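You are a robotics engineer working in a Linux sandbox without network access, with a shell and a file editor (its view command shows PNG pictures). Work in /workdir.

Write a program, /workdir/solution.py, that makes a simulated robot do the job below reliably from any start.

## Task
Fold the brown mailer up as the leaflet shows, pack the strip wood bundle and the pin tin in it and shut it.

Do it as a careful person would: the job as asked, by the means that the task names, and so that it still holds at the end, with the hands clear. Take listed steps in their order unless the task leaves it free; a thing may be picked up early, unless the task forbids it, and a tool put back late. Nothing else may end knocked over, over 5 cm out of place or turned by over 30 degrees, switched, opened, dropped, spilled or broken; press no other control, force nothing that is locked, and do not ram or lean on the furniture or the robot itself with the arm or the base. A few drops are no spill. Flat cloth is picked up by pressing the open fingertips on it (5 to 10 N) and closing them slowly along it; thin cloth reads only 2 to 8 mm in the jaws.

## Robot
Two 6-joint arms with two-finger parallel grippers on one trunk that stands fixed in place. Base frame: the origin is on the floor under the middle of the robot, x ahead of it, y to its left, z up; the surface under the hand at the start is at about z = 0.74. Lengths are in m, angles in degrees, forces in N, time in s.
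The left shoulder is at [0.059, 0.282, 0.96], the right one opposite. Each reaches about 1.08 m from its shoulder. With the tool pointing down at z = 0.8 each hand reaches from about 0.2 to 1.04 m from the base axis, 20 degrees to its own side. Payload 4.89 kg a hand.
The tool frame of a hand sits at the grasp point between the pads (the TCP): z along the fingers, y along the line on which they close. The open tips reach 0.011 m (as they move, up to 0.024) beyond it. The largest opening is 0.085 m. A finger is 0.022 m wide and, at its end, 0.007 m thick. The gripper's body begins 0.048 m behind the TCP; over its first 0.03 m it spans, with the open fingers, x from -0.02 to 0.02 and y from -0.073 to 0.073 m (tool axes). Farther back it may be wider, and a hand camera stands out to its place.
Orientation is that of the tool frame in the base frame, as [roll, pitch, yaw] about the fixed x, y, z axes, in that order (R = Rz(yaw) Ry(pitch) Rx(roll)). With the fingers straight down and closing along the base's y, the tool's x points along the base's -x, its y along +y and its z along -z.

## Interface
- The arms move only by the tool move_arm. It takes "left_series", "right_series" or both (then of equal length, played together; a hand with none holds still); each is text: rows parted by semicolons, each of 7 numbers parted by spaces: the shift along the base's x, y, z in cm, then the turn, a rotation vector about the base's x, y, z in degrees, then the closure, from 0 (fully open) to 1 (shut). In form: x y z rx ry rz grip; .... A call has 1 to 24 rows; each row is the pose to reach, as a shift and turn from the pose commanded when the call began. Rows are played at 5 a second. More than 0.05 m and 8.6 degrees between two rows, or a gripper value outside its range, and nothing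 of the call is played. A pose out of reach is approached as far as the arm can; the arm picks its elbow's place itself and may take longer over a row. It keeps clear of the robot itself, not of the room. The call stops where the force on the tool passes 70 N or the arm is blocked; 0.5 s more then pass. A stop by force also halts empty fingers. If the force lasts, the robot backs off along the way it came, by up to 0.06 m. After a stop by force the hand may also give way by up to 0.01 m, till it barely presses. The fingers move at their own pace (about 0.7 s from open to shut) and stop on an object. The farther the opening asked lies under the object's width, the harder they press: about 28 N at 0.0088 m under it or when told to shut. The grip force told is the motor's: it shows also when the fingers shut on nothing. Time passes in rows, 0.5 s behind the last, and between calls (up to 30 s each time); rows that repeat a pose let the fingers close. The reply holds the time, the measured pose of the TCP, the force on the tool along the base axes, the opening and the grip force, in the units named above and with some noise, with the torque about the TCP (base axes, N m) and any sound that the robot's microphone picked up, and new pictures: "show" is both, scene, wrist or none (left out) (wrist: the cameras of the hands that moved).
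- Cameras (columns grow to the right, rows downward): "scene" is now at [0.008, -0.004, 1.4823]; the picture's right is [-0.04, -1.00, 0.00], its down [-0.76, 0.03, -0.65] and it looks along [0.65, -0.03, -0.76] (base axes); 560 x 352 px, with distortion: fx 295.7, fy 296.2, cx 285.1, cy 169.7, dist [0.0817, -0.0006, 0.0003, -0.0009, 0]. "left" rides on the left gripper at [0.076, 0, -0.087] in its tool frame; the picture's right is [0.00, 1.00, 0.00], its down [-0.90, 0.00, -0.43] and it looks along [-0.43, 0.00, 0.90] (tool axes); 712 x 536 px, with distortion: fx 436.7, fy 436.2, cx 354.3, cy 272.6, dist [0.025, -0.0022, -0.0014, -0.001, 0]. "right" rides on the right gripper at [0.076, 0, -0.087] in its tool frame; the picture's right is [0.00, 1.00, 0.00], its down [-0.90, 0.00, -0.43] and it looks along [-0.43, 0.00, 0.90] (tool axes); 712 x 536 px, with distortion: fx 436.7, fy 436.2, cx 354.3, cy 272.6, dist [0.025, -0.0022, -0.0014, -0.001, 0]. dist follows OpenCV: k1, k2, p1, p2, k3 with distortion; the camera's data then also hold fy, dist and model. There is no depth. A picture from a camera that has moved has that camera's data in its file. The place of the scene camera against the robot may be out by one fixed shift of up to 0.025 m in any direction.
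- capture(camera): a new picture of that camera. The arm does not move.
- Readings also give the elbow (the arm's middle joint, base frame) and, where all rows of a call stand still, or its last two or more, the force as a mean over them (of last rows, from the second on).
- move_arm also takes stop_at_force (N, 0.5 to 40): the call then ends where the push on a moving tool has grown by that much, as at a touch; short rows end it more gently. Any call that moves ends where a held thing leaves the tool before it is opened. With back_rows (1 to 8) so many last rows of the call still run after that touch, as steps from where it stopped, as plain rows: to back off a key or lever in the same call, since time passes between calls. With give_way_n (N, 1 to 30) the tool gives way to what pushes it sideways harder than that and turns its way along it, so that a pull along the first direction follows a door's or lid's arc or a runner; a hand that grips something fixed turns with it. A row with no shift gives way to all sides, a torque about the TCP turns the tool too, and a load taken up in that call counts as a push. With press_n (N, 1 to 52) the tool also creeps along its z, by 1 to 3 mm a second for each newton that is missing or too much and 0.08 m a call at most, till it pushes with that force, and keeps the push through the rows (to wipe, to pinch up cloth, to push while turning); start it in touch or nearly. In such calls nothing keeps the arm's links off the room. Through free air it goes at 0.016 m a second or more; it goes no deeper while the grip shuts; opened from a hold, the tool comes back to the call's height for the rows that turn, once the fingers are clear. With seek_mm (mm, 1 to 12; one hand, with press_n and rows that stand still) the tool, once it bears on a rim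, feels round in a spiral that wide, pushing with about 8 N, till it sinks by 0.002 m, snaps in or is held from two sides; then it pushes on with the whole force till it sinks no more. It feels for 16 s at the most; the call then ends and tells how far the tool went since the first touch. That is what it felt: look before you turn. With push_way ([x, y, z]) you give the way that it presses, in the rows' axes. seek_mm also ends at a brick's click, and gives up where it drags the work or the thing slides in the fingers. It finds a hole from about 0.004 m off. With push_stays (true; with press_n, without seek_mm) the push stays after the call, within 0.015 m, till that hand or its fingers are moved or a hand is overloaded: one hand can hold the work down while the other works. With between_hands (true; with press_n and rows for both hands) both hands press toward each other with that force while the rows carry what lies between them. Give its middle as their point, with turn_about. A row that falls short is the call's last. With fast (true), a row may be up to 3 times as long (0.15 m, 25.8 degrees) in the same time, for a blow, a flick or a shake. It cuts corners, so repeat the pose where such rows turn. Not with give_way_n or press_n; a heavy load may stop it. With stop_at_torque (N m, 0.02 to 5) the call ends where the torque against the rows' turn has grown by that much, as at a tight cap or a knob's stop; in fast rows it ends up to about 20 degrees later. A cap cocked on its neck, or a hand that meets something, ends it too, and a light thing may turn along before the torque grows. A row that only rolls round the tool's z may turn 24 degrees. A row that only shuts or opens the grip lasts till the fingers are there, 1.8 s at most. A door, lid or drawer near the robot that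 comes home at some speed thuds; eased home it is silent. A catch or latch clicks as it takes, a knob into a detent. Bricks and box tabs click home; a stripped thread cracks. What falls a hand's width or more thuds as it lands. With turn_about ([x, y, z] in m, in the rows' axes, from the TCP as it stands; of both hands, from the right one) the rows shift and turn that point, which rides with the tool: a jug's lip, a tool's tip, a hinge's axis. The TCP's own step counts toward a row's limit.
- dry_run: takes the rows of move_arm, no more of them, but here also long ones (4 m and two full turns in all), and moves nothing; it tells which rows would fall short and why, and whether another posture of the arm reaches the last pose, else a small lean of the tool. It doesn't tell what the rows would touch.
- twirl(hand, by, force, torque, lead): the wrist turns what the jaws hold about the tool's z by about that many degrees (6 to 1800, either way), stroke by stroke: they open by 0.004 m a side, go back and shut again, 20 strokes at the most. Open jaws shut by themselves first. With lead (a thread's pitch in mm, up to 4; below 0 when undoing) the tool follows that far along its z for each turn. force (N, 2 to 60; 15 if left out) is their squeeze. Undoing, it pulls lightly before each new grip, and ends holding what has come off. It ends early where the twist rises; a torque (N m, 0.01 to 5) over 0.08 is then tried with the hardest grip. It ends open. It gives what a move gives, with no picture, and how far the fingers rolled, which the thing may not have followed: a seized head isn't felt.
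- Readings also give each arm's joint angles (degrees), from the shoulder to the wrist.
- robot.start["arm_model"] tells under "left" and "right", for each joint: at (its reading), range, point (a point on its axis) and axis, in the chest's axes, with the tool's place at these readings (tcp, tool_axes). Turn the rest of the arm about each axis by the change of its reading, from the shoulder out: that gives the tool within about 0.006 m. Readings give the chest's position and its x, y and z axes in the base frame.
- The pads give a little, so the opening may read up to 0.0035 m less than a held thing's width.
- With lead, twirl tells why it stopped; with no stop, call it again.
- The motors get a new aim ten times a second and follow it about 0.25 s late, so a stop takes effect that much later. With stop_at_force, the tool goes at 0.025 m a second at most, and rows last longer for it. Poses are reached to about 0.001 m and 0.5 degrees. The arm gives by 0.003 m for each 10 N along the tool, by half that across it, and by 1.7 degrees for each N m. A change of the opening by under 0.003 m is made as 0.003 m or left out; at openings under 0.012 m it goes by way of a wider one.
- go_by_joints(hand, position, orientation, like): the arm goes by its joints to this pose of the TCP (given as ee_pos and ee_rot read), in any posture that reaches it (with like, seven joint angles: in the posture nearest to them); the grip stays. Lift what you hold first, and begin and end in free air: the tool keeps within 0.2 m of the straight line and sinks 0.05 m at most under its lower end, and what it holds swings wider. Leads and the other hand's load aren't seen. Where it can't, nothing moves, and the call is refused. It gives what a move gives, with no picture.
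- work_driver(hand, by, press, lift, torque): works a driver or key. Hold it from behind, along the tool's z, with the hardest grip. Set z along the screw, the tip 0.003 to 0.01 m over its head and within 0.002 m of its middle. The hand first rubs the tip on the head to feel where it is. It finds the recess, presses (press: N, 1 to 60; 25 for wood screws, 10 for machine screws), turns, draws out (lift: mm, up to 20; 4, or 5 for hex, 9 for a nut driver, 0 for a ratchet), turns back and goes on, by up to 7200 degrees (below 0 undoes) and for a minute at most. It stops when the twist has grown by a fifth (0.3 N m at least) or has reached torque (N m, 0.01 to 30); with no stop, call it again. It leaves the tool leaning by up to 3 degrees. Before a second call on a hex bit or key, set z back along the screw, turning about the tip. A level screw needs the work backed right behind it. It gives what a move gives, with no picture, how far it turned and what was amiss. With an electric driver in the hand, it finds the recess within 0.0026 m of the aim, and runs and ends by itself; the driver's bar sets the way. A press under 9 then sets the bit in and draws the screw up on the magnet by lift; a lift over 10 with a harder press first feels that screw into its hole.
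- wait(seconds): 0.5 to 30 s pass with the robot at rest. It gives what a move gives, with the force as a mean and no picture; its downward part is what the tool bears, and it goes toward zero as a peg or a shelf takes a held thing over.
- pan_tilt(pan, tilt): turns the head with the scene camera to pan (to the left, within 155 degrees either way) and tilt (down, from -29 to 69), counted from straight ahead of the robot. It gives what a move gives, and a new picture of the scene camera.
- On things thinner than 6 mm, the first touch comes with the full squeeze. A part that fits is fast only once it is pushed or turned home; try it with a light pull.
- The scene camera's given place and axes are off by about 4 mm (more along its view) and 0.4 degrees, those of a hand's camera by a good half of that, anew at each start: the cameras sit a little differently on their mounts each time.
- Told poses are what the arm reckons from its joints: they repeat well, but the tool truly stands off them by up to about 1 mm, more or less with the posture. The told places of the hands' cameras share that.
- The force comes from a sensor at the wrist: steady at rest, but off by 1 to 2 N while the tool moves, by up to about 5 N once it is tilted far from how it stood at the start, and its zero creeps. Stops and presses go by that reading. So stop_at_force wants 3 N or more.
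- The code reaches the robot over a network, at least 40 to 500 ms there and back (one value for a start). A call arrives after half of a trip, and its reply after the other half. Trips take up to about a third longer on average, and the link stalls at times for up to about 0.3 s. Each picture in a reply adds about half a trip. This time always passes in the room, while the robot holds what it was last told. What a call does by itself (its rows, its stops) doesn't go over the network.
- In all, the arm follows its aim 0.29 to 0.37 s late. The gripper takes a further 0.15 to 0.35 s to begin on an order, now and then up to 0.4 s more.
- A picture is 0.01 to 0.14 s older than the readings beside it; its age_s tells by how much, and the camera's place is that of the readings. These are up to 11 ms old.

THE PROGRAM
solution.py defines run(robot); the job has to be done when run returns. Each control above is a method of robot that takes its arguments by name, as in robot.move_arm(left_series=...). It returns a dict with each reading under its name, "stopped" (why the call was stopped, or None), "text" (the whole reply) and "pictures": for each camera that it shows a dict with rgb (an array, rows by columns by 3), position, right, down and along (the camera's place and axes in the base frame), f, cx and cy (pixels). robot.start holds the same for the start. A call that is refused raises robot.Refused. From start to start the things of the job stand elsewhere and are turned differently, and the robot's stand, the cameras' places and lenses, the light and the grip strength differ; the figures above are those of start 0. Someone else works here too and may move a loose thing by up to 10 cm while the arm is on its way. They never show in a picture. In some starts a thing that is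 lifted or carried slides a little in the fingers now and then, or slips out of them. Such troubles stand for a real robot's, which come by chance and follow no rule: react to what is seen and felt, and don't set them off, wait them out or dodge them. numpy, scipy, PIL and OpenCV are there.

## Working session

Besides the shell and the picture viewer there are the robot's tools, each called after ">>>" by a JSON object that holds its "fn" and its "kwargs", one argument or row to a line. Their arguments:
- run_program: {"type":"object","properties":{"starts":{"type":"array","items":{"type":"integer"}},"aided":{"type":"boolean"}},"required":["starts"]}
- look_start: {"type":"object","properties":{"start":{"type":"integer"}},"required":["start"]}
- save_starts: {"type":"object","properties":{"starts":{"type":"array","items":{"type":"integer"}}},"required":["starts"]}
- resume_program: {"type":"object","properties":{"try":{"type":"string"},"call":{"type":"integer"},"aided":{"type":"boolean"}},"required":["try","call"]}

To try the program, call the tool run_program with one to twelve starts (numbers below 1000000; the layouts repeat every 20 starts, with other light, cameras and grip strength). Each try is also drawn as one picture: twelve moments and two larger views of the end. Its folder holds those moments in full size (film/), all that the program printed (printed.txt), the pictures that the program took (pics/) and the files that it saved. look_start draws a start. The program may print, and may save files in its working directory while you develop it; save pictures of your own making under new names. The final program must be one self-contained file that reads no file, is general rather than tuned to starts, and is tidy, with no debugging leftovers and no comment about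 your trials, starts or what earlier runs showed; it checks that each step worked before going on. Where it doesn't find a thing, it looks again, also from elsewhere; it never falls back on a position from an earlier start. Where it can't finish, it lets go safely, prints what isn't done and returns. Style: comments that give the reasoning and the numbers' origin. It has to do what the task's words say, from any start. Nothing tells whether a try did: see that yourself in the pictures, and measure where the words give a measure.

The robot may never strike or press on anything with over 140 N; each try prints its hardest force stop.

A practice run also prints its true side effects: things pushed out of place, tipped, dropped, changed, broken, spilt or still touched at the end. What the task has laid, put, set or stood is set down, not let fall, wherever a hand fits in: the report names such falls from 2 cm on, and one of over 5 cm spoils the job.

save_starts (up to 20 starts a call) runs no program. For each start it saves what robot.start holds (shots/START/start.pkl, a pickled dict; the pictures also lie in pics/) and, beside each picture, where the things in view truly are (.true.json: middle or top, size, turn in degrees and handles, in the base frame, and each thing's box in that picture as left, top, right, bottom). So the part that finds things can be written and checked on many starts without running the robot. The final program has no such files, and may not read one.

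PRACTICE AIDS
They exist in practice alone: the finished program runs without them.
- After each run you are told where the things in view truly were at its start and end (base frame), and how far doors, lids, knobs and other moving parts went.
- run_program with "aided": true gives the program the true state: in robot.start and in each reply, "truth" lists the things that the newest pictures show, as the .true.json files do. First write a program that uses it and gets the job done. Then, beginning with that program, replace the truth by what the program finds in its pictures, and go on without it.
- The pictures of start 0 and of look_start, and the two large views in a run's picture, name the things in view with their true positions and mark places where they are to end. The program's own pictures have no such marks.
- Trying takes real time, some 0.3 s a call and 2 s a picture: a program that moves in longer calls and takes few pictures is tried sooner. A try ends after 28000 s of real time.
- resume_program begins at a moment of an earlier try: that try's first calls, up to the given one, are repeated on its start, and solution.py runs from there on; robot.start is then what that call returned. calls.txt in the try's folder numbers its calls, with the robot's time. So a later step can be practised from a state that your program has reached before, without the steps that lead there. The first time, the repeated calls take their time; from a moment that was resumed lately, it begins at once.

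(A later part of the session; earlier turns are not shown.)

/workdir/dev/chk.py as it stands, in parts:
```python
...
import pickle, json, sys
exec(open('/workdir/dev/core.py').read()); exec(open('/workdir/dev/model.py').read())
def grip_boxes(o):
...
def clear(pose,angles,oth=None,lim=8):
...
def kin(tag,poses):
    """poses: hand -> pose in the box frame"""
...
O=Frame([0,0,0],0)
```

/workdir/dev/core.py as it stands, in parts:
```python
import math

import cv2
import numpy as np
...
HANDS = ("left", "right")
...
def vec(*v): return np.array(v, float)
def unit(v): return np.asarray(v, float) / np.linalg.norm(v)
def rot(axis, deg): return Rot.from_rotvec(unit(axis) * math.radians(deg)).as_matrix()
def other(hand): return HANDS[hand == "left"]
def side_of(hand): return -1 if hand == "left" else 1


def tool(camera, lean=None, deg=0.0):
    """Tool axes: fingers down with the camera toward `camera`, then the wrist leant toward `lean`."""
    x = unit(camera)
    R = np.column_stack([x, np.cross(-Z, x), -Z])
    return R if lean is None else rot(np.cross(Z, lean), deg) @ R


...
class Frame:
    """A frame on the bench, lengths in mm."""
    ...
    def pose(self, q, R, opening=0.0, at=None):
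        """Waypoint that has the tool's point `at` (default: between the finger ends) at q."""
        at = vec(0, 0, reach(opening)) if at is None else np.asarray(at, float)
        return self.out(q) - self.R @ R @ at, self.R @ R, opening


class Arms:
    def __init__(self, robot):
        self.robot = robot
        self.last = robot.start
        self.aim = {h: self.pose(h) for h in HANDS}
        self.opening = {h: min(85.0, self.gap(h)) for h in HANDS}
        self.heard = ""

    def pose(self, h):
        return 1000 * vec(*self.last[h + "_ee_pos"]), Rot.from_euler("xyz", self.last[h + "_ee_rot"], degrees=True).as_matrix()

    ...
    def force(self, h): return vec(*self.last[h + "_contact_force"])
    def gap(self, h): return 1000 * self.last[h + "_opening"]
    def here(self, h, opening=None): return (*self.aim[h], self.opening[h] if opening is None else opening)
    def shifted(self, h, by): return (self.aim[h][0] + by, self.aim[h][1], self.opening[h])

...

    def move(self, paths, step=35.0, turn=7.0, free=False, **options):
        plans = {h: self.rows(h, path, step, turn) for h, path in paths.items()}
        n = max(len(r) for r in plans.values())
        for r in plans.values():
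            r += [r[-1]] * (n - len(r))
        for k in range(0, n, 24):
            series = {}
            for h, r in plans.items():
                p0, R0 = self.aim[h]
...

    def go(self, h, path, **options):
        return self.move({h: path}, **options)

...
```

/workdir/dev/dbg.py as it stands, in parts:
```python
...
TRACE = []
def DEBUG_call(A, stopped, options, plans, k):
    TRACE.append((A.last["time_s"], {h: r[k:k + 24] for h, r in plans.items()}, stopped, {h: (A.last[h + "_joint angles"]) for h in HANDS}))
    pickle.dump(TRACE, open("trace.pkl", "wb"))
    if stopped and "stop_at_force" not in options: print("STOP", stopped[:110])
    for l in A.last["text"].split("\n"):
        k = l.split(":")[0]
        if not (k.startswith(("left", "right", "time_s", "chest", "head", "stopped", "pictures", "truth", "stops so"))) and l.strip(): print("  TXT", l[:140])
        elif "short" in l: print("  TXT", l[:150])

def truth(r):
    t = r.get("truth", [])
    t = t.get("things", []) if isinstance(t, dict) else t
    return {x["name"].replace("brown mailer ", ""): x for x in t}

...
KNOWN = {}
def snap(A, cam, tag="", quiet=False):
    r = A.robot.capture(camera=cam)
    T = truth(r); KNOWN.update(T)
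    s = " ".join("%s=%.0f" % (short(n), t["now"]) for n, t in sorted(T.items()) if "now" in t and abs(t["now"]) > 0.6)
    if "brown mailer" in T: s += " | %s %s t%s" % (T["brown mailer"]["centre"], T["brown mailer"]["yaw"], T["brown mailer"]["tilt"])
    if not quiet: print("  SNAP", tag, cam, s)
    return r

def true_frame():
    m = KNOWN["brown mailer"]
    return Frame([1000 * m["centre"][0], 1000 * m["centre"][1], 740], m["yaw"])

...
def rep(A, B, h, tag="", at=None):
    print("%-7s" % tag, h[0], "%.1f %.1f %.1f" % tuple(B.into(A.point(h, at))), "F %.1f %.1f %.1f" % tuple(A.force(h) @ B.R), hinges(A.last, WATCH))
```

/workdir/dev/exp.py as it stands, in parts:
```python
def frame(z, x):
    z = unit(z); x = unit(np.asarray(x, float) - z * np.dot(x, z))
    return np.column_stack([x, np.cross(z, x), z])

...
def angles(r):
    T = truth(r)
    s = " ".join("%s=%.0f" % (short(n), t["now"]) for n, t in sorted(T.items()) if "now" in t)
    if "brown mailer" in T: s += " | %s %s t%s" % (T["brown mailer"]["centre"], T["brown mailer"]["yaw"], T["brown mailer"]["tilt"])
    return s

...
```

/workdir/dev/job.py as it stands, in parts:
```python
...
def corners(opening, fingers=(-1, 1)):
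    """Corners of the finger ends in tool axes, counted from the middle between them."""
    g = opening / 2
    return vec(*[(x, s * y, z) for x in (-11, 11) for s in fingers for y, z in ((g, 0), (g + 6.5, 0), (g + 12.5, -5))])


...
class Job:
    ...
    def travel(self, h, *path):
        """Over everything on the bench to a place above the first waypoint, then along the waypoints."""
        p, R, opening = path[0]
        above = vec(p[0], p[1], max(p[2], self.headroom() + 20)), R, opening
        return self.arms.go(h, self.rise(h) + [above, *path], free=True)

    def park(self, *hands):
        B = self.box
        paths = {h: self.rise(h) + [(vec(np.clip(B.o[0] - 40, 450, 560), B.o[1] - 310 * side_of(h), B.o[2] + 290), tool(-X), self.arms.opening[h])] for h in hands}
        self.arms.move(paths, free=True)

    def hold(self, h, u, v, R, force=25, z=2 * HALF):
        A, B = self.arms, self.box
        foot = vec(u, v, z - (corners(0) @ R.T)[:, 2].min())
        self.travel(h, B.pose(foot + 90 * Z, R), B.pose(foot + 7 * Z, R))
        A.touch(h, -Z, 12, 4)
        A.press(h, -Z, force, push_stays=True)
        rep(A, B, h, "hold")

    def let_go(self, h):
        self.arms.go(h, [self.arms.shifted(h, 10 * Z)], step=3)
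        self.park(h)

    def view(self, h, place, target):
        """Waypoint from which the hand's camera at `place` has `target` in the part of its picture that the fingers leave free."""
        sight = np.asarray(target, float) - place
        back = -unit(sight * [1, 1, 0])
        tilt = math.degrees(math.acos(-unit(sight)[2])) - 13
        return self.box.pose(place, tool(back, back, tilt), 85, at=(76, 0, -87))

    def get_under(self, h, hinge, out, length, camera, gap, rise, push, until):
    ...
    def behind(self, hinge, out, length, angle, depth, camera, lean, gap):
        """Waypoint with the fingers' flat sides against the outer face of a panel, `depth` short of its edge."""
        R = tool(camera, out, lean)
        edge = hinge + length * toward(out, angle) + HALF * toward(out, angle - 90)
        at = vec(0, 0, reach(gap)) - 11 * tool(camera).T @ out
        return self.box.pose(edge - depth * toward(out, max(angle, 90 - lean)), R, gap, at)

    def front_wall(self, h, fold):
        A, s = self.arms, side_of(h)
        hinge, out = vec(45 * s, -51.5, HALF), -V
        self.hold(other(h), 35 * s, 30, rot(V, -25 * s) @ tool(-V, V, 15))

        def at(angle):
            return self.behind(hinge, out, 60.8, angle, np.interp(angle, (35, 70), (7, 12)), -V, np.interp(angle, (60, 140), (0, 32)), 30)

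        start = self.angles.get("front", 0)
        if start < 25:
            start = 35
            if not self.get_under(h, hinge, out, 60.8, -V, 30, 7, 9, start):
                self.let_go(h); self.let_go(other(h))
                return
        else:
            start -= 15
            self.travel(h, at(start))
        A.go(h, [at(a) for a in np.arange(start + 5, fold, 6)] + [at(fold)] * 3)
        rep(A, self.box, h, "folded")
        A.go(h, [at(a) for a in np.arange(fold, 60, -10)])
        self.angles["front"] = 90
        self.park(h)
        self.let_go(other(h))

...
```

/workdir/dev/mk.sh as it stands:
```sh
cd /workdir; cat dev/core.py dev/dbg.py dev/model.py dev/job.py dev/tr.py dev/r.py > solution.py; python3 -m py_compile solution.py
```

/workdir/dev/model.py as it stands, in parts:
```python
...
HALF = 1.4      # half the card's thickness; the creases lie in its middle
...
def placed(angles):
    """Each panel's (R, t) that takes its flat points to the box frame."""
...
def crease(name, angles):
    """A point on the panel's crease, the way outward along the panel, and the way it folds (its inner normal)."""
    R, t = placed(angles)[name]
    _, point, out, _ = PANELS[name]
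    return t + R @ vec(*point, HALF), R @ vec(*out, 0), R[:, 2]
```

```bash
cd /workdir
python3 - <<'E'
s=open('dev/core.py').read()
a=s.index('    def move(self'); b=s.index('    def go(self')
s=s[:a]+'''    def play(self, plans, free, options):
        """One call of move_arm. Returns why it stopped, if it did."""
        series = {}
        for h, rows in plans.items():
            p0, R0 = self.aim[h]
            series[h + "_series"] = ";".join(
                " ".join("%.4f" % v for v in (*(p - p0) / 10, *Rot.from_matrix(R @ R0.T).as_rotvec(degrees=True), 1 - o / 85))
                for p, R, o in rows)
        self.last = self.robot.move_arm(**series, **options)
        stopped = self.last["stopped"] or ("out of reach" if "out of reach" in self.last["text"] else None)
        DEBUG_call(self, stopped, options, plans)
        for h, rows in plans.items():
            start = self.aim[h][0]
            p, R, self.opening[h] = rows[-1]
            now, turned = self.pose(h)
            if stopped and "row's line" in stopped and np.linalg.norm(p - start) > 0:
                way = unit(p - start)
                p = start + way * np.dot(now - start, way)
            elif stopped:
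                p, R = now, turned
            elif "press_n" in options:
                way = vec(*options["push_way"])
                give = 0.15 + 0.15 * np.dot(way, R[:, 2]) ** 2
                p = p + way * (np.dot(now - p, way) - give * np.dot(self.force(h), way))
            elif free:
                p, R = (p + now) / 2, Rot.from_rotvec(Rot.from_matrix(turned @ R.T).as_rotvec() / 2).as_matrix() @ R
            self.aim[h] = p, R
        return stopped

    def move(self, paths, step=40.0, turn=8.0, free=False, **options):
        while True:
            plans = {h: self.rows(h, path, step, turn) for h, path in paths.items()}
            n = max(len(rows) for rows in plans.values())
            plans = {h: rows + rows[-1:] * (n - len(rows)) for h, rows in plans.items()}
            done = min(n, 24)
            stopped = self.play({h: rows[:done] for h, rows in plans.items()}, free and done == n, options)
            if stopped and "left the tool" in stopped and not self.carrying:
                row = re.search(r"row (\\d+)", stopped)
                done, stopped = (int(row.group(1)) if row else done) - 1, None
            if stopped or done == n:
                return stopped
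            paths = {h: rows[done:] for h, rows in plans.items()}

'''+s[b:]
s=s.replace('import math\n','import math\nimport re\n').replace('self.heard = ""','self.carrying = False')
open('dev/core.py','w').write(s)
s=open('dev/dbg.py').read()
s=s.replace('options, plans, k):','options, plans):').replace('{h: r[k:k + 24] for h, r in plans.items()}','plans').replace('stopped[:110]','stopped[:75]')
open('dev/dbg.py','w').write(s)
E
cat > tmp/c1.py <<'E'
exec(open('/workdir/dev/chk.py').read()); exec(open('/workdir/dev/job.py').read())
class JJ(Job):
    def __init__(s): s.box=O; s.angles={}
J=JJ()
def against(name,ang,along,r,R,o=0):
    p,d,n=crease(name,ang); q=p+along+r*d
    return O.pose(q-n*(HALF+(corners(o)@R.T@n).max()),R,o)
def held(q,R): return O.pose(vec(*q)-Z*(corners(0)@R.T)[:,2].min(),R)
for nm,H in (('a',held((35,22,2.8),rot(V,-25)@tool(-V,V,15))),('b',held((30,22,2.8),tool(-U,-U,30))),('c',held((30,22,2.8),rot(U,-10)@tool(-U,-U,30))),('d',held((30,22,2.8),tool(-U,-U,38)))):
  for u in (50,60):
    s=''
    for th,l in ((90,5),(130,12),(160,12)):
        P=J.behind(vec(u,-51.5,HALF),-V,60.8,th,6,-V,l,30); s+=clear(P,{'front':th},H).split('|')[-1]+' H:'+clear(H,{'front':th}).replace('base:tip0','').replace('floor3','')
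    print(nm,u,s)
  kin(nm,{'left':H,'right':P})
E
python3 tmp/c1.py
```

```text
a 50  other cam10 H:,fing2 |  other cam-9 H:,fing2 |  other cam-9 H:,fing2 | front:tip7,fing6 | 
a 60  other cam11 H:,fing2 |  other cam-3 H:,fing2 |  other cam-3 H:,fing2 | front:tip7,fing6 | 
a l j4 45..105 j5 86..153 j6 61..75 j7 -31..57 r j4 82..138 j5 132..165 j6 86..101 j7 -20..73 low 103@16 arms 31@10 [] 0
b 50  other knuckle22 H:,fing4 |  other knuckle8 H:,fing4 | front:link3 |  other knuckle-6 H:,fing4 | front:fing2 | 
b 60  other knuckle28 H:,fing4 |  other knuckle16 H:,fing4 | front:link3 |  other palm-1 H:,fing4 | front:fing2 | 
b l j4 68..117 j5 107..174 j6 60..76 j7 -122..-25 r j4 82..138 j5 132..165 j6 86..101 j7 -20..73 low 102@13 arms 21@10 [] 0
c 50  other knuckle31 H:,fing3 |  other knuckle6 H:,fing3 |  other knuckle-7 H:,fing3 | front:fing4 | 
c 60  other link36 H:,fing3 |  other knuckle13 H:,fing3 |  other knuckle-2 H:,fing3 | front:fing4 | 
c l j4 57..112 j5 92..168 j6 59..68 j7 -119..-25 r j4 82..138 j5 132..165 j6 86..101 j7 -20..73 low 101@19 arms 35@10 [] 0
d 50  other link33 H:,fing4 |  other base18 H:,fing4 | front:link-1,palm4 |  other palm5 H:,fing4 | front:fing2,link8 | 
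d 60  other link41 H:,fing4 |  other base22 H:,fing4 | front:link-1,palm4 |  other fing10 H:,fing4 | front:fing2,link8 | 
d l j4 65..120 j5 100..187 j6 52..72 j7 -126..-25 r j4 82..138 j5 132..165 j6 86..101 j7 -20..73 low 90@14 arms 43@10 [] 0
```

```bash
cd /workdir; python3 - <<'E'
s=open('dev/job.py').read()
a=s.index('    def front_wall(self')
s=s[:a]+'''    def against(self, name, angles, shift, radius, R):
        """Waypoint with the shut fingers' ends against a panel's outer face, `radius` from its crease."""
        point, out, inward = crease(name, {**self.angles, **angles})
        return self.box.pose(point + shift + radius * out - (HALF + (corners(0) @ R.T @ inward).max()) * inward, R)

    def spot(self, name, u, v):
        """Where a point of the flat blank now is, in the box frame."""
        R, t = placed(self.angles)[name]
        return t + R @ vec(u, v, HALF)

    def front_wall(self, h):
        A, s = self.arms, side_of(h)
        self.hold(other(h), 8 * s, 22, rot(V, -25 * s) @ tool(-V, V, 10), 38)

        def at(angle):
            hinge = vec(s * np.interp(angle, (40, 120), (42, 62)), -51.5, HALF)
            return self.behind(hinge, -V, 60.8, angle, np.interp(angle, (35, 70, 120), (7, 12, 7)), -V, np.interp(angle, (60, 110), (0, 12)), 30)

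        start = self.angles.get("front", 0) - 15
        if start > 20:
            self.travel(h, at(start))
        else:
            start = 35
            if not self.get_under(h, vec(42 * s, -51.5, HALF), -V, 60.8, -V, 30, 7, 9, start):
                return
        A.go(h, [at(a) for a in np.arange(start + 6, 167, 7)] + [at(167)] * 2)
        rep(A, self.box, h, "folded")
        A.go(h, [at(a) for a in range(155, 60, -12)])
        self.angles["front"] = 87

    def pull(self, h, by):
        A, B, R = self.arms, self.box, tool(-V, V, 8)
        self.travel(h, B.pose(vec(0, -28, 9), R))
        A.go(h, [B.pose(vec(0, -39 - by, 9), R), B.pose(vec(0, -32 - by, 9), R)], step=8)
        self.box = Frame(B.out(-by * V), B.yaw)

    def hold_for_back(self, h):
        self.hold(h, 20 * side_of(h), -18, tool(-V, -V, 15), 30)

    def lift_back(self, h):
        A, s = self.arms, side_of(h)
        hinge = vec(25 * s, 51.5, HALF)

        def at(angle):
            return self.behind(hinge, V, 215 - angle / 12, angle, np.interp(angle, (18, 95), (12, 24)), -V, 0, 44)

        end = self.spot("flap", 0, 266.5) - hinge
        start = math.degrees(math.atan2(end[2], end[1])) - 6
        if start > 10:
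            self.travel(h, self.behind(hinge, V, np.linalg.norm(end[1:]) + 8, start, 8, -V, 0, 44))
        else:
            start = 18
            if not self.get_under(h, hinge, V, 215, -V, 44, 16, 4, start):
                return
        A.go(h, [at(a) for a in np.arange(start + 3, 45, 3)]); rep(A, self.box, h, "45")
        A.go(h, [at(a) for a in np.arange(45, 101, 5)]); rep(A, self.box, h, "100")
        A.go(h, [at(a) for a in range(90, 25, -10)]); rep(A, self.box, h, "30")
        self.angles.update(back=27, lid=20)

    def back_wall(self, h):
        A, B, s = self.arms, self.box, side_of(h)

        def at(angle):
            return self.against("back", {"back": angle}, 25 * s * U, 46, tool(s * U, V, np.interp(angle, (22, 100), (35, 50))))

        def free(v, z, lean):
            return B.pose(vec(25 * s, v, z), tool(s * U, V, lean))

        end = self.spot("flap", 0, 266.5)
        start = max(24, self.angles["back"] - 20)
        self.travel(h, free(min(end[1] + 72, 285), np.clip(end[2] - 105, 12, 60), 0))
        rep(A, B, h, "down")
        A.go(h, [free(135, 14, 30), at(start)], step=15); rep(A, B, h, "corner")
        A.go(h, [at(a) for a in np.arange(start + 6, 100, 7)]); rep(A, B, h, "100")
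        A.go(h, [at(a) for a in np.arange(105, 168, 6)] + [at(168)] * 2)
        rep(A, B, h, "folded"); rep(A, B, other(h), "holder")
        A.go(h, [at(a) for a in range(155, 80, -12)] + [free(150, 70, 35), free(215, 110, 10)], step=20)
        self.angles.update(back=87, lid=-35)

    def hold_inside(self, h):
        s = side_of(h)
        self.hold(h, 48 * s, -4, tool(s * U, s * U, 12))

    def ear(self, h, wall):
        A, B, s = self.arms, self.box, side_of(h)
        name, k = "%s %s ear" % (h, wall), 1 if wall == "front" else -1
        shift = 17 * crease(wall, self.angles)[1]

        def axes(angle):
            return rot(Z, k * s * np.interp(angle, (0, 160), (-5, 15))) @ tool(-V, s * U, np.interp(angle, (0, 90), (42 if k > 0 else 52, 42)))

        def at(angle):
            return self.against(name, {name: angle}, shift, 33, axes(angle))

        rest = self.angles.get(name, 0)
        start = max(rest - 30, 5)
        point, out, _ = crease(name, self.angles)
        first = at(start) if rest > 35 else B.pose(point + shift + 47.5 * out - 12 * s * U - k * (20 + max(rest, 0)) * V, axes(0))
        self.travel(h, backed(first, 70), first); rep(A, B, h, "at ear")
        A.go(h, [at(a) for a in np.arange(start, 166, 11)] + [at(166)] * 2, step=12)
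        rep(A, B, h, "folded")
        A.go(h, [at(a) for a in range(150, 50, -15)] + [backed(at(55), 70)]); rep(A, B, h, "left")
        self.angles[name] = 88

    def lift_side(self, h):
        A, s = self.arms, side_of(h)
        hinge = vec(95.5 * s, 0, HALF)

        def at(angle):
            return self.behind(hinge, s * U, 127 - angle / 15, angle, np.interp(angle, (22, 85), (11, 18)), s * U, 0, 44)

        if not self.get_under(h, hinge, s * U, 127, s * U, 44, 14, 3.5, 22):
            return
        A.go(h, [at(a) for a in np.arange(26, 91, 4)]); rep(A, self.box, h, "90")
        A.go(h, [at(a) for a in range(80, 15, -10)]); rep(A, self.box, h, "20")
        self.angles.update({h + " outer": 30, h + " top": 7, h + " inner": 7})

    def roll_side(self, h):
        A, B, s = self.arms, self.box, side_of(h)
        R, out = tool(-V), s * U

        def at(outer, roll):
            top = min(roll / 2 + max(roll - 60, 0) / 2, 90)
            point, along, inward = crease(h + " inner", {h + " outer": outer, h + " top": top, h + " inner": roll - top})
            if outer + roll < 90:
                pad = point + 59 * along - 16 * Z + 15 * out
            else:
                ends = vec((0, 0, 0), (-6.5 * s, 0, 0), (-12.5 * s, 0, 5))
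                pad = point + 44 * along - (HALF + (ends @ inward).max()) * inward
            opening = 64 if roll <= 90 else 96.9 + np.interp(roll, (90, 125, 180), (14, 2, 0)) - s * pad[0]
            return B.pose(pad * [1, 0, 1] + opening / 2 * out - 6 * V, R, opening)

        outer, roll = self.angles[h + " outer"], self.angles[h + " top"] + self.angles[h + " inner"]
        end = self.spot(h + " inner", 222.5 * s, 0)
        self.travel(h, B.pose(end + 58 * out - 20 * Z - 6 * V, R, 64)); rep(A, B, h, "start")
        A.go(h, [at(outer + (90 - outer) * k, roll + (40 - roll) * k) for k in np.linspace(0, 1, 12)], step=12); rep(A, B, h, "up")
        A.go(h, [at(90, roll) for roll in range(50, 91, 8)]); rep(A, B, h, "90")
        A.go(h, [at(90, roll) for roll in range(96, 133, 6)]); rep(A, B, h, "132")
        A.go(h, [at(90, roll) for roll in range(138, 169, 6)]); rep(A, B, h, "168")
        p, _, opening = at(90, 180)
        A.go(h, [at(90, 174), (p, B.R @ R, opening - 1.5)] + [(p, B.R @ R, opening - 1.5)] * 3); rep(A, B, h, "180"); print(A.gap(h), A.last[h + "_finger_force"])
        A.go(h, [A.here(h, 30)] * 2); rep(A, B, h, "open")
        self.angles.update({h + " outer": 90, h + " top": 90, h + " inner": 90})

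    def wing(self, h):
        A, B, s = self.arms, self.box, side_of(h)
        name = h + " wing"
        up = crease("lid", self.angles)[1]
        tilt = rot(U, -0.8 * math.degrees(math.atan2(up[1], up[2])))

        def at(angle):
            return self.against(name, {name: angle}, 40 * up, 32, tilt @ rot(Z, -s * np.interp(angle, (0, 160), (-12, 12))) @ tool(-V, s * U, 45))

        start = self.angles.get(name, 0) - 25
        self.travel(h, backed(at(start), 70), at(start)); rep(A, B, h, "at wing")
        A.go(h, [at(a) for a in np.arange(start + 10, 90, 11)], step=12); rep(A, B, h, "90")
        A.go(h, [at(a) for a in np.arange(95, 180, 11)] + [at(180)] * 2, step=12)
        rep(A, B, h, "folded")
        A.go(h, [at(a) for a in range(165, 50, -15)] + [backed(at(55), 70)]); rep(A, B, h, "left")
        self.angles[name] = 88

    def flap(self, h):
        A, B, s = self.arms, self.box, side_of(h)

        def at(lid, fold, opening, radius=18):
            point, out, _ = crease("flap", {**self.angles, "lid": lid, "flap": fold})
            return B.pose(point + 38 * s * U + radius * out, np.column_stack([s * U, np.cross(-out, s * U), -out]), opening)

        lid, fold = self.angles["lid"], self.angles.get("flap", 0)
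        back = 42 - self.angles["back"]
        self.travel(h, at(lid, fold, 40, 75), at(lid, fold, 40, 22))
        A.go(h, [at(lid, fold, 0)] * 2); rep(A, B, h, "grip"); print(A.gap(h))
        A.go(h, [at(lid + (back - lid) * k, fold + (108 - fold) * k, 0) for k in np.linspace(0, 1, 16)] + [at(back, 108, 0)]); rep(A, B, h, "folded")
        A.go(h, [at(back + (lid - back) * k, 108 - 50 * k, 0) for k in np.linspace(0, 1, 8)]); rep(A, B, h, "back")
        A.go(h, [at(lid, 58, 40)] * 2 + [at(lid, 58, 40, 80)]); rep(A, B, h, "left")
        self.angles["flap"] = 55


def backed(waypoint, by):
    """The waypoint, drawn back along the fingers."""
    p, R, opening = waypoint
    return p - by * R[:, 2], R, opening
'''
s=s.replace('''    def let_go(self, h):
        self.arms.go(h, [self.arms.shifted(h, 10 * Z)], step=3)
        self.park(h)
''','''    def let_go(self, h):
        """The working hand leaves, then the one that holds."""
        self.park(h)
        self.park(other(h))
''')
open('dev/job.py','w').write(s)
E
cat > dev/tr.py <<'E'


def sync(J, r=None):
    KNOWN.update(truth(r or J.arms.last))
    J.box = true_frame()
    for n, t in KNOWN.items():
        if "now" in t: J.angles[n.replace(" wall", "").replace("lid wing", "wing").replace("tuck ", "")] = t["now"]


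def true_look(J, h, tag=""):
    s = side_of(h)
    J.travel(h, J.view(h, vec(110 * s, -110, 340), vec(0, 25, 40)))
    sync(J, snap(J.arms, h, tag))
    J.park(h)


def begin(robot):
    J = Job(robot)
    KNOWN.update(truth(robot.start))
    sync(J, snap(J.arms, "scene"))
    J.park(*HANDS)
    return J
E
cat > dev/r.py <<'E'

def run(robot):
    global WATCH
    J = begin(robot)
    WATCH = ("front",)
    J.front_wall("right"); J.let_go("right"); sync(J)
    J.pull("right", 30)
    true_look(J, "right")
    sync(J, snap(J.arms, "scene", quiet=True))
    WATCH = ("back", "lid", "flap")
    J.hold_for_back("left")
    J.lift_back("right"); sync(J)
    J.back_wall("right"); J.let_go("right")
    true_look(J, "right")
    true_look(J, "left")
E
sh dev/mk.sh
```

```text
(no output)
```

>>> {"fn": "run_program", "kwargs": {
  "starts": [4],
  "aided": true
}}

```text
start 4: the program ran to its end; ended at 115 s after 48 calls; force stops 2, the hardest at 86 N; side effects: none; picture: runs/015_start4/film.png
truly, at the start (base frame, m): brown mailer middle [0.635, -0.137, 0.741], turned -92.0 degrees; strip wood bundle middle [0.724, 0.182, 0.749], turned 26.0 degrees; brown mailer inside top [0.639, -0.137, 0.743], turned -92.0 degrees; pin tin middle [0.698, -0.461, 0.749], turned -95.0 degrees; brown mailer left inner wall middle [0.643, 0.056, 0.741], turned to -0.0 degrees (shut 90.0, open 0.0); brown mailer left wall top middle [0.641, 0.023, 0.741], turned to -0.0 degrees (shut 90.0, open 0.0); brown mailer left outer wall middle [0.64, -0.011, 0.741], turned to -0.0 degrees (shut 90.0, open 0.0); brown mailer left back ear middle [0.72, -0.025, 0.741], turned to 0.0 degrees (shut 90.0, open 0.0); brown mailer left front ear middle [0.559, -0.019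, 0.741], turned to -0.0 degrees (shut 90.0, open 0.0); brown mailer right inner wall middle [0.628, -0.33, 0.741], turned to -0.0 degrees (shut 90.0, open 0.0); brown mailer right wall top middle [0.63, -0.298, 0.741], turned to -0.0 degrees (shut 90.0, open 0.0); brown mailer right outer wall middle [0.631, -0.264, 0.741], turned to -0.0 degrees (shut 90.0, open 0.0); brown mailer left lid wing middle [0.802, -0.037, 0.741], turned to 0.0 degrees (shut 90.0, open 0.0); brown mailer right front ear middle [0.551, -0.249, 0.741], turned to -0.0 degrees (shut 90.0, open 0.0); brown mailer right back ear middle [0.712, -0.255, 0.741], turned to 0.0 degrees (shut 90.0, open 0.0); brown mailer back wall middle [0.718, -0.14, 0.741], turned to -0.0 degrees (shut 90.0, open 0.0)
truly, at the end (base frame, m): brown mailer middle [0.526, -0.136, 0.741], turned -92.0 degrees; strip wood bundle middle [0.724, 0.182, 0.749], turned 26.0 degrees; brown mailer inside top [0.53, -0.136, 0.743], turned -92.0 degrees; pin tin middle [0.698, -0.461, 0.749], turned -95.0 degrees; brown mailer right lid wing middle [0.605, -0.246, 0.835], turned to -0.0 degrees (shut 90.0, open 0.0); brown mailer right inner wall middle [0.519, -0.329, 0.742], turned to -0.0 degrees (shut 90.0, open 0.0); brown mailer left lid wing middle [0.613, -0.032, 0.834], turned to -0.0 degrees (shut 90.0, open 0.0); brown mailer left inner wall middle [0.533, 0.057, 0.743], turned to 0.0 degrees (shut 90.0, open 0.0); brown mailer right wall top middle [0.52, -0.296, 0.742], turned to -0.0 degrees (shut 90.0, open 0.0); brown mailer left front ear middle [0.461, -0.022, 0.768], turned to -31.7 degrees (shut 90.0, open 0.0); brown mailer left wall top middle [0.532, 0.024, 0.742], turned to 0.0 degrees (shut 90.0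, open 0.0); brown mailer right front ear middle [0.452, -0.244, 0.768], turned to -34.3 degrees (shut 90.0, open 0.0); brown mailer right outer wall middle [0.521, -0.262, 0.742], turned to 0.0 degrees (shut 90.0, open 0.0); brown mailer right back ear middle [0.593, -0.253, 0.763], turned to 0.8 degrees (shut 90.0, open 0.0); brown mailer left outer wall middle [0.531, -0.009, 0.742], turned to 0.6 degrees (shut 90.0, open 0.0); brown mailer left back ear middle [0.601, -0.024, 0.763], turned to 0.8 degrees (shut 90.0, open 0.0)
truly, parts that move: brown mailer left inner wall turns from 90 (shut) to 0 (open) degrees: -0 at the start, -0 to -0 on the way, 0 at the end; brown mailer left wall top turns from 90 (shut) to 0 (open) degrees: -0 at the start, -0 to -0 on the way, 0 at the end; brown mailer left outer wall turns from 90 (shut) to 0 (open) degrees: -0 at the start, -0 to 0.6 on the way, 0.6 at the end; brown mailer left back ear turns from 90 (shut) to 0 (open) degrees: 0 at the start, 0 to 0.8 on the way, 0.8 at the end; brown mailer left front ear turns from 90 (shut) to 0 (open) degrees: -0 at the start, -73.1 to -0 on the way, -31.7 at the end; brown mailer right inner wall turns from 90 (shut) to 0 (open) degrees: -0 at the start, -0 to -0 on the way, -0 at the end; brown mailer right wall top turns from 90 (shut) to 0 (open) degrees: -0 at the start, -0 to -0 on the way, -0 at the end; brown mailer right outer wall turns from 90 (shut) to 0 (open) degrees: -0 at the start, -0 to 0.3 on the way, 0 at the end
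  SNAP  scene  | [0.635, -0.137, 0.741] -92.0 t0
hold    l 8.4 22.3 4.7 F -6.5 -10.7 37.1 
floor 0.5 r0 56.5
edge    r 60.9 -109.5 0.2 F 2.3 -7.8 0.4 
under   r 42.1 -98.2 28.3 F -0.2 -5.4 -1.8 FW=34
   r 46.7 expected 49.8
folded  r 61.6 -8.7 18.1 F 0.3 -4.3 11.8 FW=160 LFE=-73 RFE=-73
STOP stopped in row 5 (right hand): the held thing left the tool; the commanded 
  SNAP  right FW=79 LFE=-35 RFE=-35 | [0.61, -0.136, 0.742] -91.0 t0
hold    l -20.1 -18.0 5.4 F -7.1 -6.6 30.1 
floor 0.3 r0 215.5
edge    r -0.2 267.6 -0.4 F 0.2 4.1 0.4 
under   r 25.0 260.8 52.1 F 0.7 4.1 0.2 BW=8 LID=7 TF=2
   r 209.3 expected 204.5
45      r 25.4 220.8 127.4 F 0.3 4.5 1.5 BW=6 LID=42 TF=8
100     r 25.3 30.9 180.5 F -0.2 1.4 -0.6 LID=13
30      r 25.4 246.3 91.9 F -0.3 0.2 -0.6 LID=13
down    r 25.4 284.5 10.8 F -0.0 0.3 -0.2 LID=13
corner  r 25.6 101.3 7.8 F -1.2 14.3 0.5 BW=2 LBE=1 LID=112 RBE=1 TF=-85
100     r 24.8 63.6 59.6 F -2.8 28.3 26.5 BW=65 LBE=1 LID=78 RBE=1 TF=-119
STOP stopped in row 6 (right hand): the force on the tool passed its limit at 72
folded  r 24.9 42.9 63.9 F -2.1 10.0 5.2 BW=86 LBE=1 LID=61 RBE=1 TF=-140
holder  l -19.3 -20.6 6.9 F -1.5 -3.3 3.3 BW=86 LBE=1 LID=61 RBE=1 TF=-140
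STOP stopped in row 4 (right hand): the force on the tool passed its limit at 86
  SNAP  right BW=46 FW=79 LBE=1 LID=56 RBE=1 RFE=-34 TF=-83 | [0.526, -0.136, 0.741] -92.0 t0
  SNAP  left BW=46 FW=79 LBE=1 LFE=-32 LID=56 RFE=-34 TF=-83 | [0.526, -0.136, 0.741] -92.0 t0
```

```bash
cd /workdir && cat dev/core.py dev/dbg.py dev/model.py
```

```text
import math
import re

import cv2
import numpy as np
from scipy.spatial.transform import Rotation as Rot

HANDS = ("left", "right")
X, Y, Z = np.eye(3)


def sin(deg): return math.sin(math.radians(deg))
def cos(deg): return math.cos(math.radians(deg))
def vec(*v): return np.array(v, float)
def unit(v): return np.asarray(v, float) / np.linalg.norm(v)
def rot(axis, deg): return Rot.from_rotvec(unit(axis) * math.radians(deg)).as_matrix()
def other(hand): return HANDS[hand == "left"]
def side_of(hand): return -1 if hand == "left" else 1


def tool(camera, lean=None, deg=0.0):
    """Tool axes: fingers down with the camera toward `camera`, then the wrist leant toward `lean`."""
    x = unit(camera)
    R = np.column_stack([x, np.cross(-Z, x), -Z])
    return R if lean is None else rot(np.cross(Z, lean), deg) @ R


def reach(opening):
    return 23.8 - 57 * (0.9943 - math.sqrt(1 - (opening / 114 - 0.106) ** 2))


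class Frame:
    """A frame on the bench, lengths in mm."""
    def __init__(self, origin, yaw):
        self.o, self.yaw, self.R = np.array(origin, float), yaw, rot(Z, yaw)
    def out(self, q): return self.o + np.asarray(q, float) @ self.R.T
    def into(self, p): return (np.asarray(p, float) - self.o) @ self.R
    def pose(self, q, R, opening=0.0, at=None):
        """Waypoint that has the tool's point `at` (default: between the finger ends) at q."""
        at = vec(0, 0, reach(opening)) if at is None else np.asarray(at, float)
        return self.out(q) - self.R @ R @ at, self.R @ R, opening


class Arms:
    def __init__(self, robot):
        self.robot = robot
        self.last = robot.start
        self.aim = {h: self.pose(h) for h in HANDS}
        self.opening = {h: min(85.0, self.gap(h)) for h in HANDS}
        self.carrying = False

    def pose(self, h):
        return 1000 * vec(*self.last[h + "_ee_pos"]), Rot.from_euler("xyz", self.last[h + "_ee_rot"], degrees=True).as_matrix()

    def point(self, h, at=None):
        p, R = self.pose(h)
        return p + R @ (vec(0, 0, reach(self.opening[h])) if at is None else np.asarray(at, float))

    def force(self, h): return vec(*self.last[h + "_contact_force"])
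    def gap(self, h): return 1000 * self.last[h + "_opening"]
    def here(self, h, opening=None): return (*self.aim[h], self.opening[h] if opening is None else opening)
    def shifted(self, h, by): return (self.aim[h][0] + by, self.aim[h][1], self.opening[h])

    def rows(self, h, path, step, turn):
        p, R = self.aim[h]
        rows = []
        for q, S, opening in path:
            rv = Rot.from_matrix(S @ R.T).as_rotvec()
            n = max(1, math.ceil(np.linalg.norm(q - p) / step - 1e-6), math.ceil(math.degrees(np.linalg.norm(rv)) / turn - 1e-6))
            rows += [(p + (q - p) * i / n, Rot.from_rotvec(rv * i / n).as_matrix() @ R, opening) for i in range(1, n + 1)]
            p, R = q, S
        return rows

    def play(self, plans, free, options):
        """One call of move_arm. Returns why it stopped, if it did."""
        series = {}
        for h, rows in plans.items():
            p0, R0 = self.aim[h]
            series[h + "_series"] = ";".join(
                " ".join("%.4f" % v for v in (*(p - p0) / 10, *Rot.from_matrix(R @ R0.T).as_rotvec(degrees=True), 1 - o / 85))
                for p, R, o in rows)
        self.last = self.robot.move_arm(**series, **options)
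        stopped = self.last["stopped"] or ("out of reach" if "out of reach" in self.last["text"] else None)
        DEBUG_call(self, stopped, options, plans)
        for h, rows in plans.items():
            start = self.aim[h][0]
            p, R, self.opening[h] = rows[-1]
            now, turned = self.pose(h)
            if stopped and "row's line" in stopped and np.linalg.norm(p - start) > 0:
                way = unit(p - start)
                p = start + way * np.dot(now - start, way)
            elif stopped:
                p, R = now, turned
            elif "press_n" in options:
                way = vec(*options["push_way"])
                give = 0.15 + 0.15 * np.dot(way, R[:, 2]) ** 2
                p = p + way * (np.dot(now - p, way) - give * np.dot(self.force(h), way))
            elif free:
                p, R = (p + now) / 2, Rot.from_rotvec(Rot.from_matrix(turned @ R.T).as_rotvec() / 2).as_matrix() @ R
            self.aim[h] = p, R
        return stopped

    def move(self, paths, step=40.0, turn=8.0, free=False, **options):
        while True:
            plans = {h: self.rows(h, path, step, turn) for h, path in paths.items()}
            n = max(len(rows) for rows in plans.values())
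            plans = {h: rows + rows[-1:] * (n - len(rows)) for h, rows in plans.items()}
            done = min(n, 24)
            stopped = self.play({h: rows[:done] for h, rows in plans.items()}, free and done == n, options)
            if stopped and "left the tool" in stopped and not self.carrying:
                row = re.search(r"row (\d+)", stopped)
                done, stopped = (int(row.group(1)) if row else done) - 1, None
            if stopped or done == n:
                return stopped
            paths = {h: rows[done:] for h, rows in plans.items()}

    def go(self, h, path, **options):
        return self.move({h: path}, **options)

    def touch(self, h, way, most, force=3.0):
        stopped = self.go(h, [self.shifted(h, unit(way) * most)], step=1.5, stop_at_force=force)
        return stopped is not None

    def press(self, h, way, force, rows=4, **options):
        return self.go(h, [self.here(h)] * rows, press_n=force, push_way=[float(v) for v in unit(way)], **options)

import json, pickle
TRACE = []
def DEBUG_call(A, stopped, options, plans):
    TRACE.append((A.last["time_s"], plans, stopped, {h: (A.last[h + "_joint angles"]) for h in HANDS}))
    pickle.dump(TRACE, open("trace.pkl", "wb"))
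    if stopped and "stop_at_force" not in options: print("STOP", stopped[:75])
    for l in A.last["text"].split("\n"):
        k = l.split(":")[0]
        if not (k.startswith(("left", "right", "time_s", "chest", "head", "stopped", "pictures", "truth", "stops so"))) and l.strip(): print("  TXT", l[:140])
        elif "short" in l: print("  TXT", l[:150])

def truth(r):
    t = r.get("truth", [])
    t = t.get("things", []) if isinstance(t, dict) else t
    return {x["name"].replace("brown mailer ", ""): x for x in t}

def short(n): return "".join(w[0] for w in n.split()).upper() if n != "lid" else "LID"
KNOWN = {}
def snap(A, cam, tag="", quiet=False):
    r = A.robot.capture(camera=cam)
    T = truth(r); KNOWN.update(T)
    s = " ".join("%s=%.0f" % (short(n), t["now"]) for n, t in sorted(T.items()) if "now" in t and abs(t["now"]) > 0.6)
    if "brown mailer" in T: s += " | %s %s t%s" % (T["brown mailer"]["centre"], T["brown mailer"]["yaw"], T["brown mailer"]["tilt"])
    if not quiet: print("  SNAP", tag, cam, s)
    return r

def true_frame():
    m = KNOWN["brown mailer"]
    return Frame([1000 * m["centre"][0], 1000 * m["centre"][1], 740], m["yaw"])

def hinges(r, only=None):
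    return " ".join("%s=%.0f" % (short(n), t["now"]) for n, t in sorted(truth(r).items()) if "now" in t and abs(t["now"]) > 0.6 and (only is None or any(o in n for o in only)))
WATCH = None
def rep(A, B, h, tag="", at=None):
    print("%-7s" % tag, h[0], "%.1f %.1f %.1f" % tuple(B.into(A.point(h, at))), "F %.1f %.1f %.1f" % tuple(A.force(h) @ B.R), hinges(A.last, WATCH))


# ---------------------------------------------------------------- the mailer
# Box frame: origin under the middle of the base, u to the right, v toward the lid, z up.
U, V = X, Y
HALF = 1.4      # half the card's thickness; the creases lie in its middle


def blank():
    """name: (parent, point on its crease, way outward, outline), all as the blank lies flat."""
    def whole(half):
        return half + [(-u, v) for u, v in reversed(half)]
    panels = {
        "base": (None, None, None, whole([(95.5, -51.5), (95.5, 51.5)])),
        "front": ("base", (0, -51.5), (0, -1), whole([(92.5, -112.3), (92.5, -51.5)])),
        "back": ("base", (0, 51.5), (0, 1), whole([(92.5, 51.5), (92.5, 112.3)])),
        "lid": ("back", (0, 112.3), (0, 1), whole([(84.5, 112.3), (84.5, 211.5)])),
        "flap": ("lid", (0, 211.5), (0, 1), whole([(80, 211.5), (80, 244.5), (73.5, 260), (58, 266.5)]))}
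    for hand in HANDS:
        s = side_of(hand)
        parts = {
            "outer": ("base", 95.5, 0, [(95.5, -53), (156.5, -53), (156.5, 53), (95.5, 53)]),
            "top": (hand + " outer", 156.5, 0, [(156.5, -49), (163.5, -49), (163.5, 49), (156.5, 49)]),
            "inner": (hand + " top", 163.5, 0, [(163.5, -49), (222.5, -46), (222.5, 46), (163.5, 49)]),
            "front ear": ("front", 92.5, -51.5, [(92.5, -110), (115, -110), (140, -94), (140, -54), (92.5, -54)]),
            "back ear": ("back", 92.5, 51.5, [(92.5, 54), (140, 54), (140, 94), (115, 110), (92.5, 110)]),
            "wing": ("lid", 84.5, 112.3, [(84.5, 114), (104, 120), (119.5, 132), (136.5, 159), (136.5, 187), (84.5, 205)])}
        for name, (parent, u, v, outline) in parts.items():
            panels[hand + " " + name] = (parent, (s * u, v), (s, 0), [(s * a, b) for a, b in outline[::s]])
    return panels


PANELS = blank()


def placed(angles):
    """Each panel's (R, t) that takes its flat points to the box frame."""
    poses = {}
    for name, (parent, point, out, _) in PANELS.items():
        if parent is None:
            poses[name] = np.eye(3), np.zeros(3)
        else:
            R, t = poses[parent]
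            S, p = rot(np.cross(vec(*out, 0), Z), angles.get(name, 0.0)), vec(*point, HALF)
            poses[name] = R @ S, t + R @ (p - S @ p)
    return poses


def crease(name, angles):
    """A point on the panel's crease, the way outward along the panel, and the way it folds (its inner normal)."""
    R, t = placed(angles)[name]
    _, point, out, _ = PANELS[name]
    return t + R @ vec(*point, HALF), R @ vec(*out, 0), R[:, 2]
```

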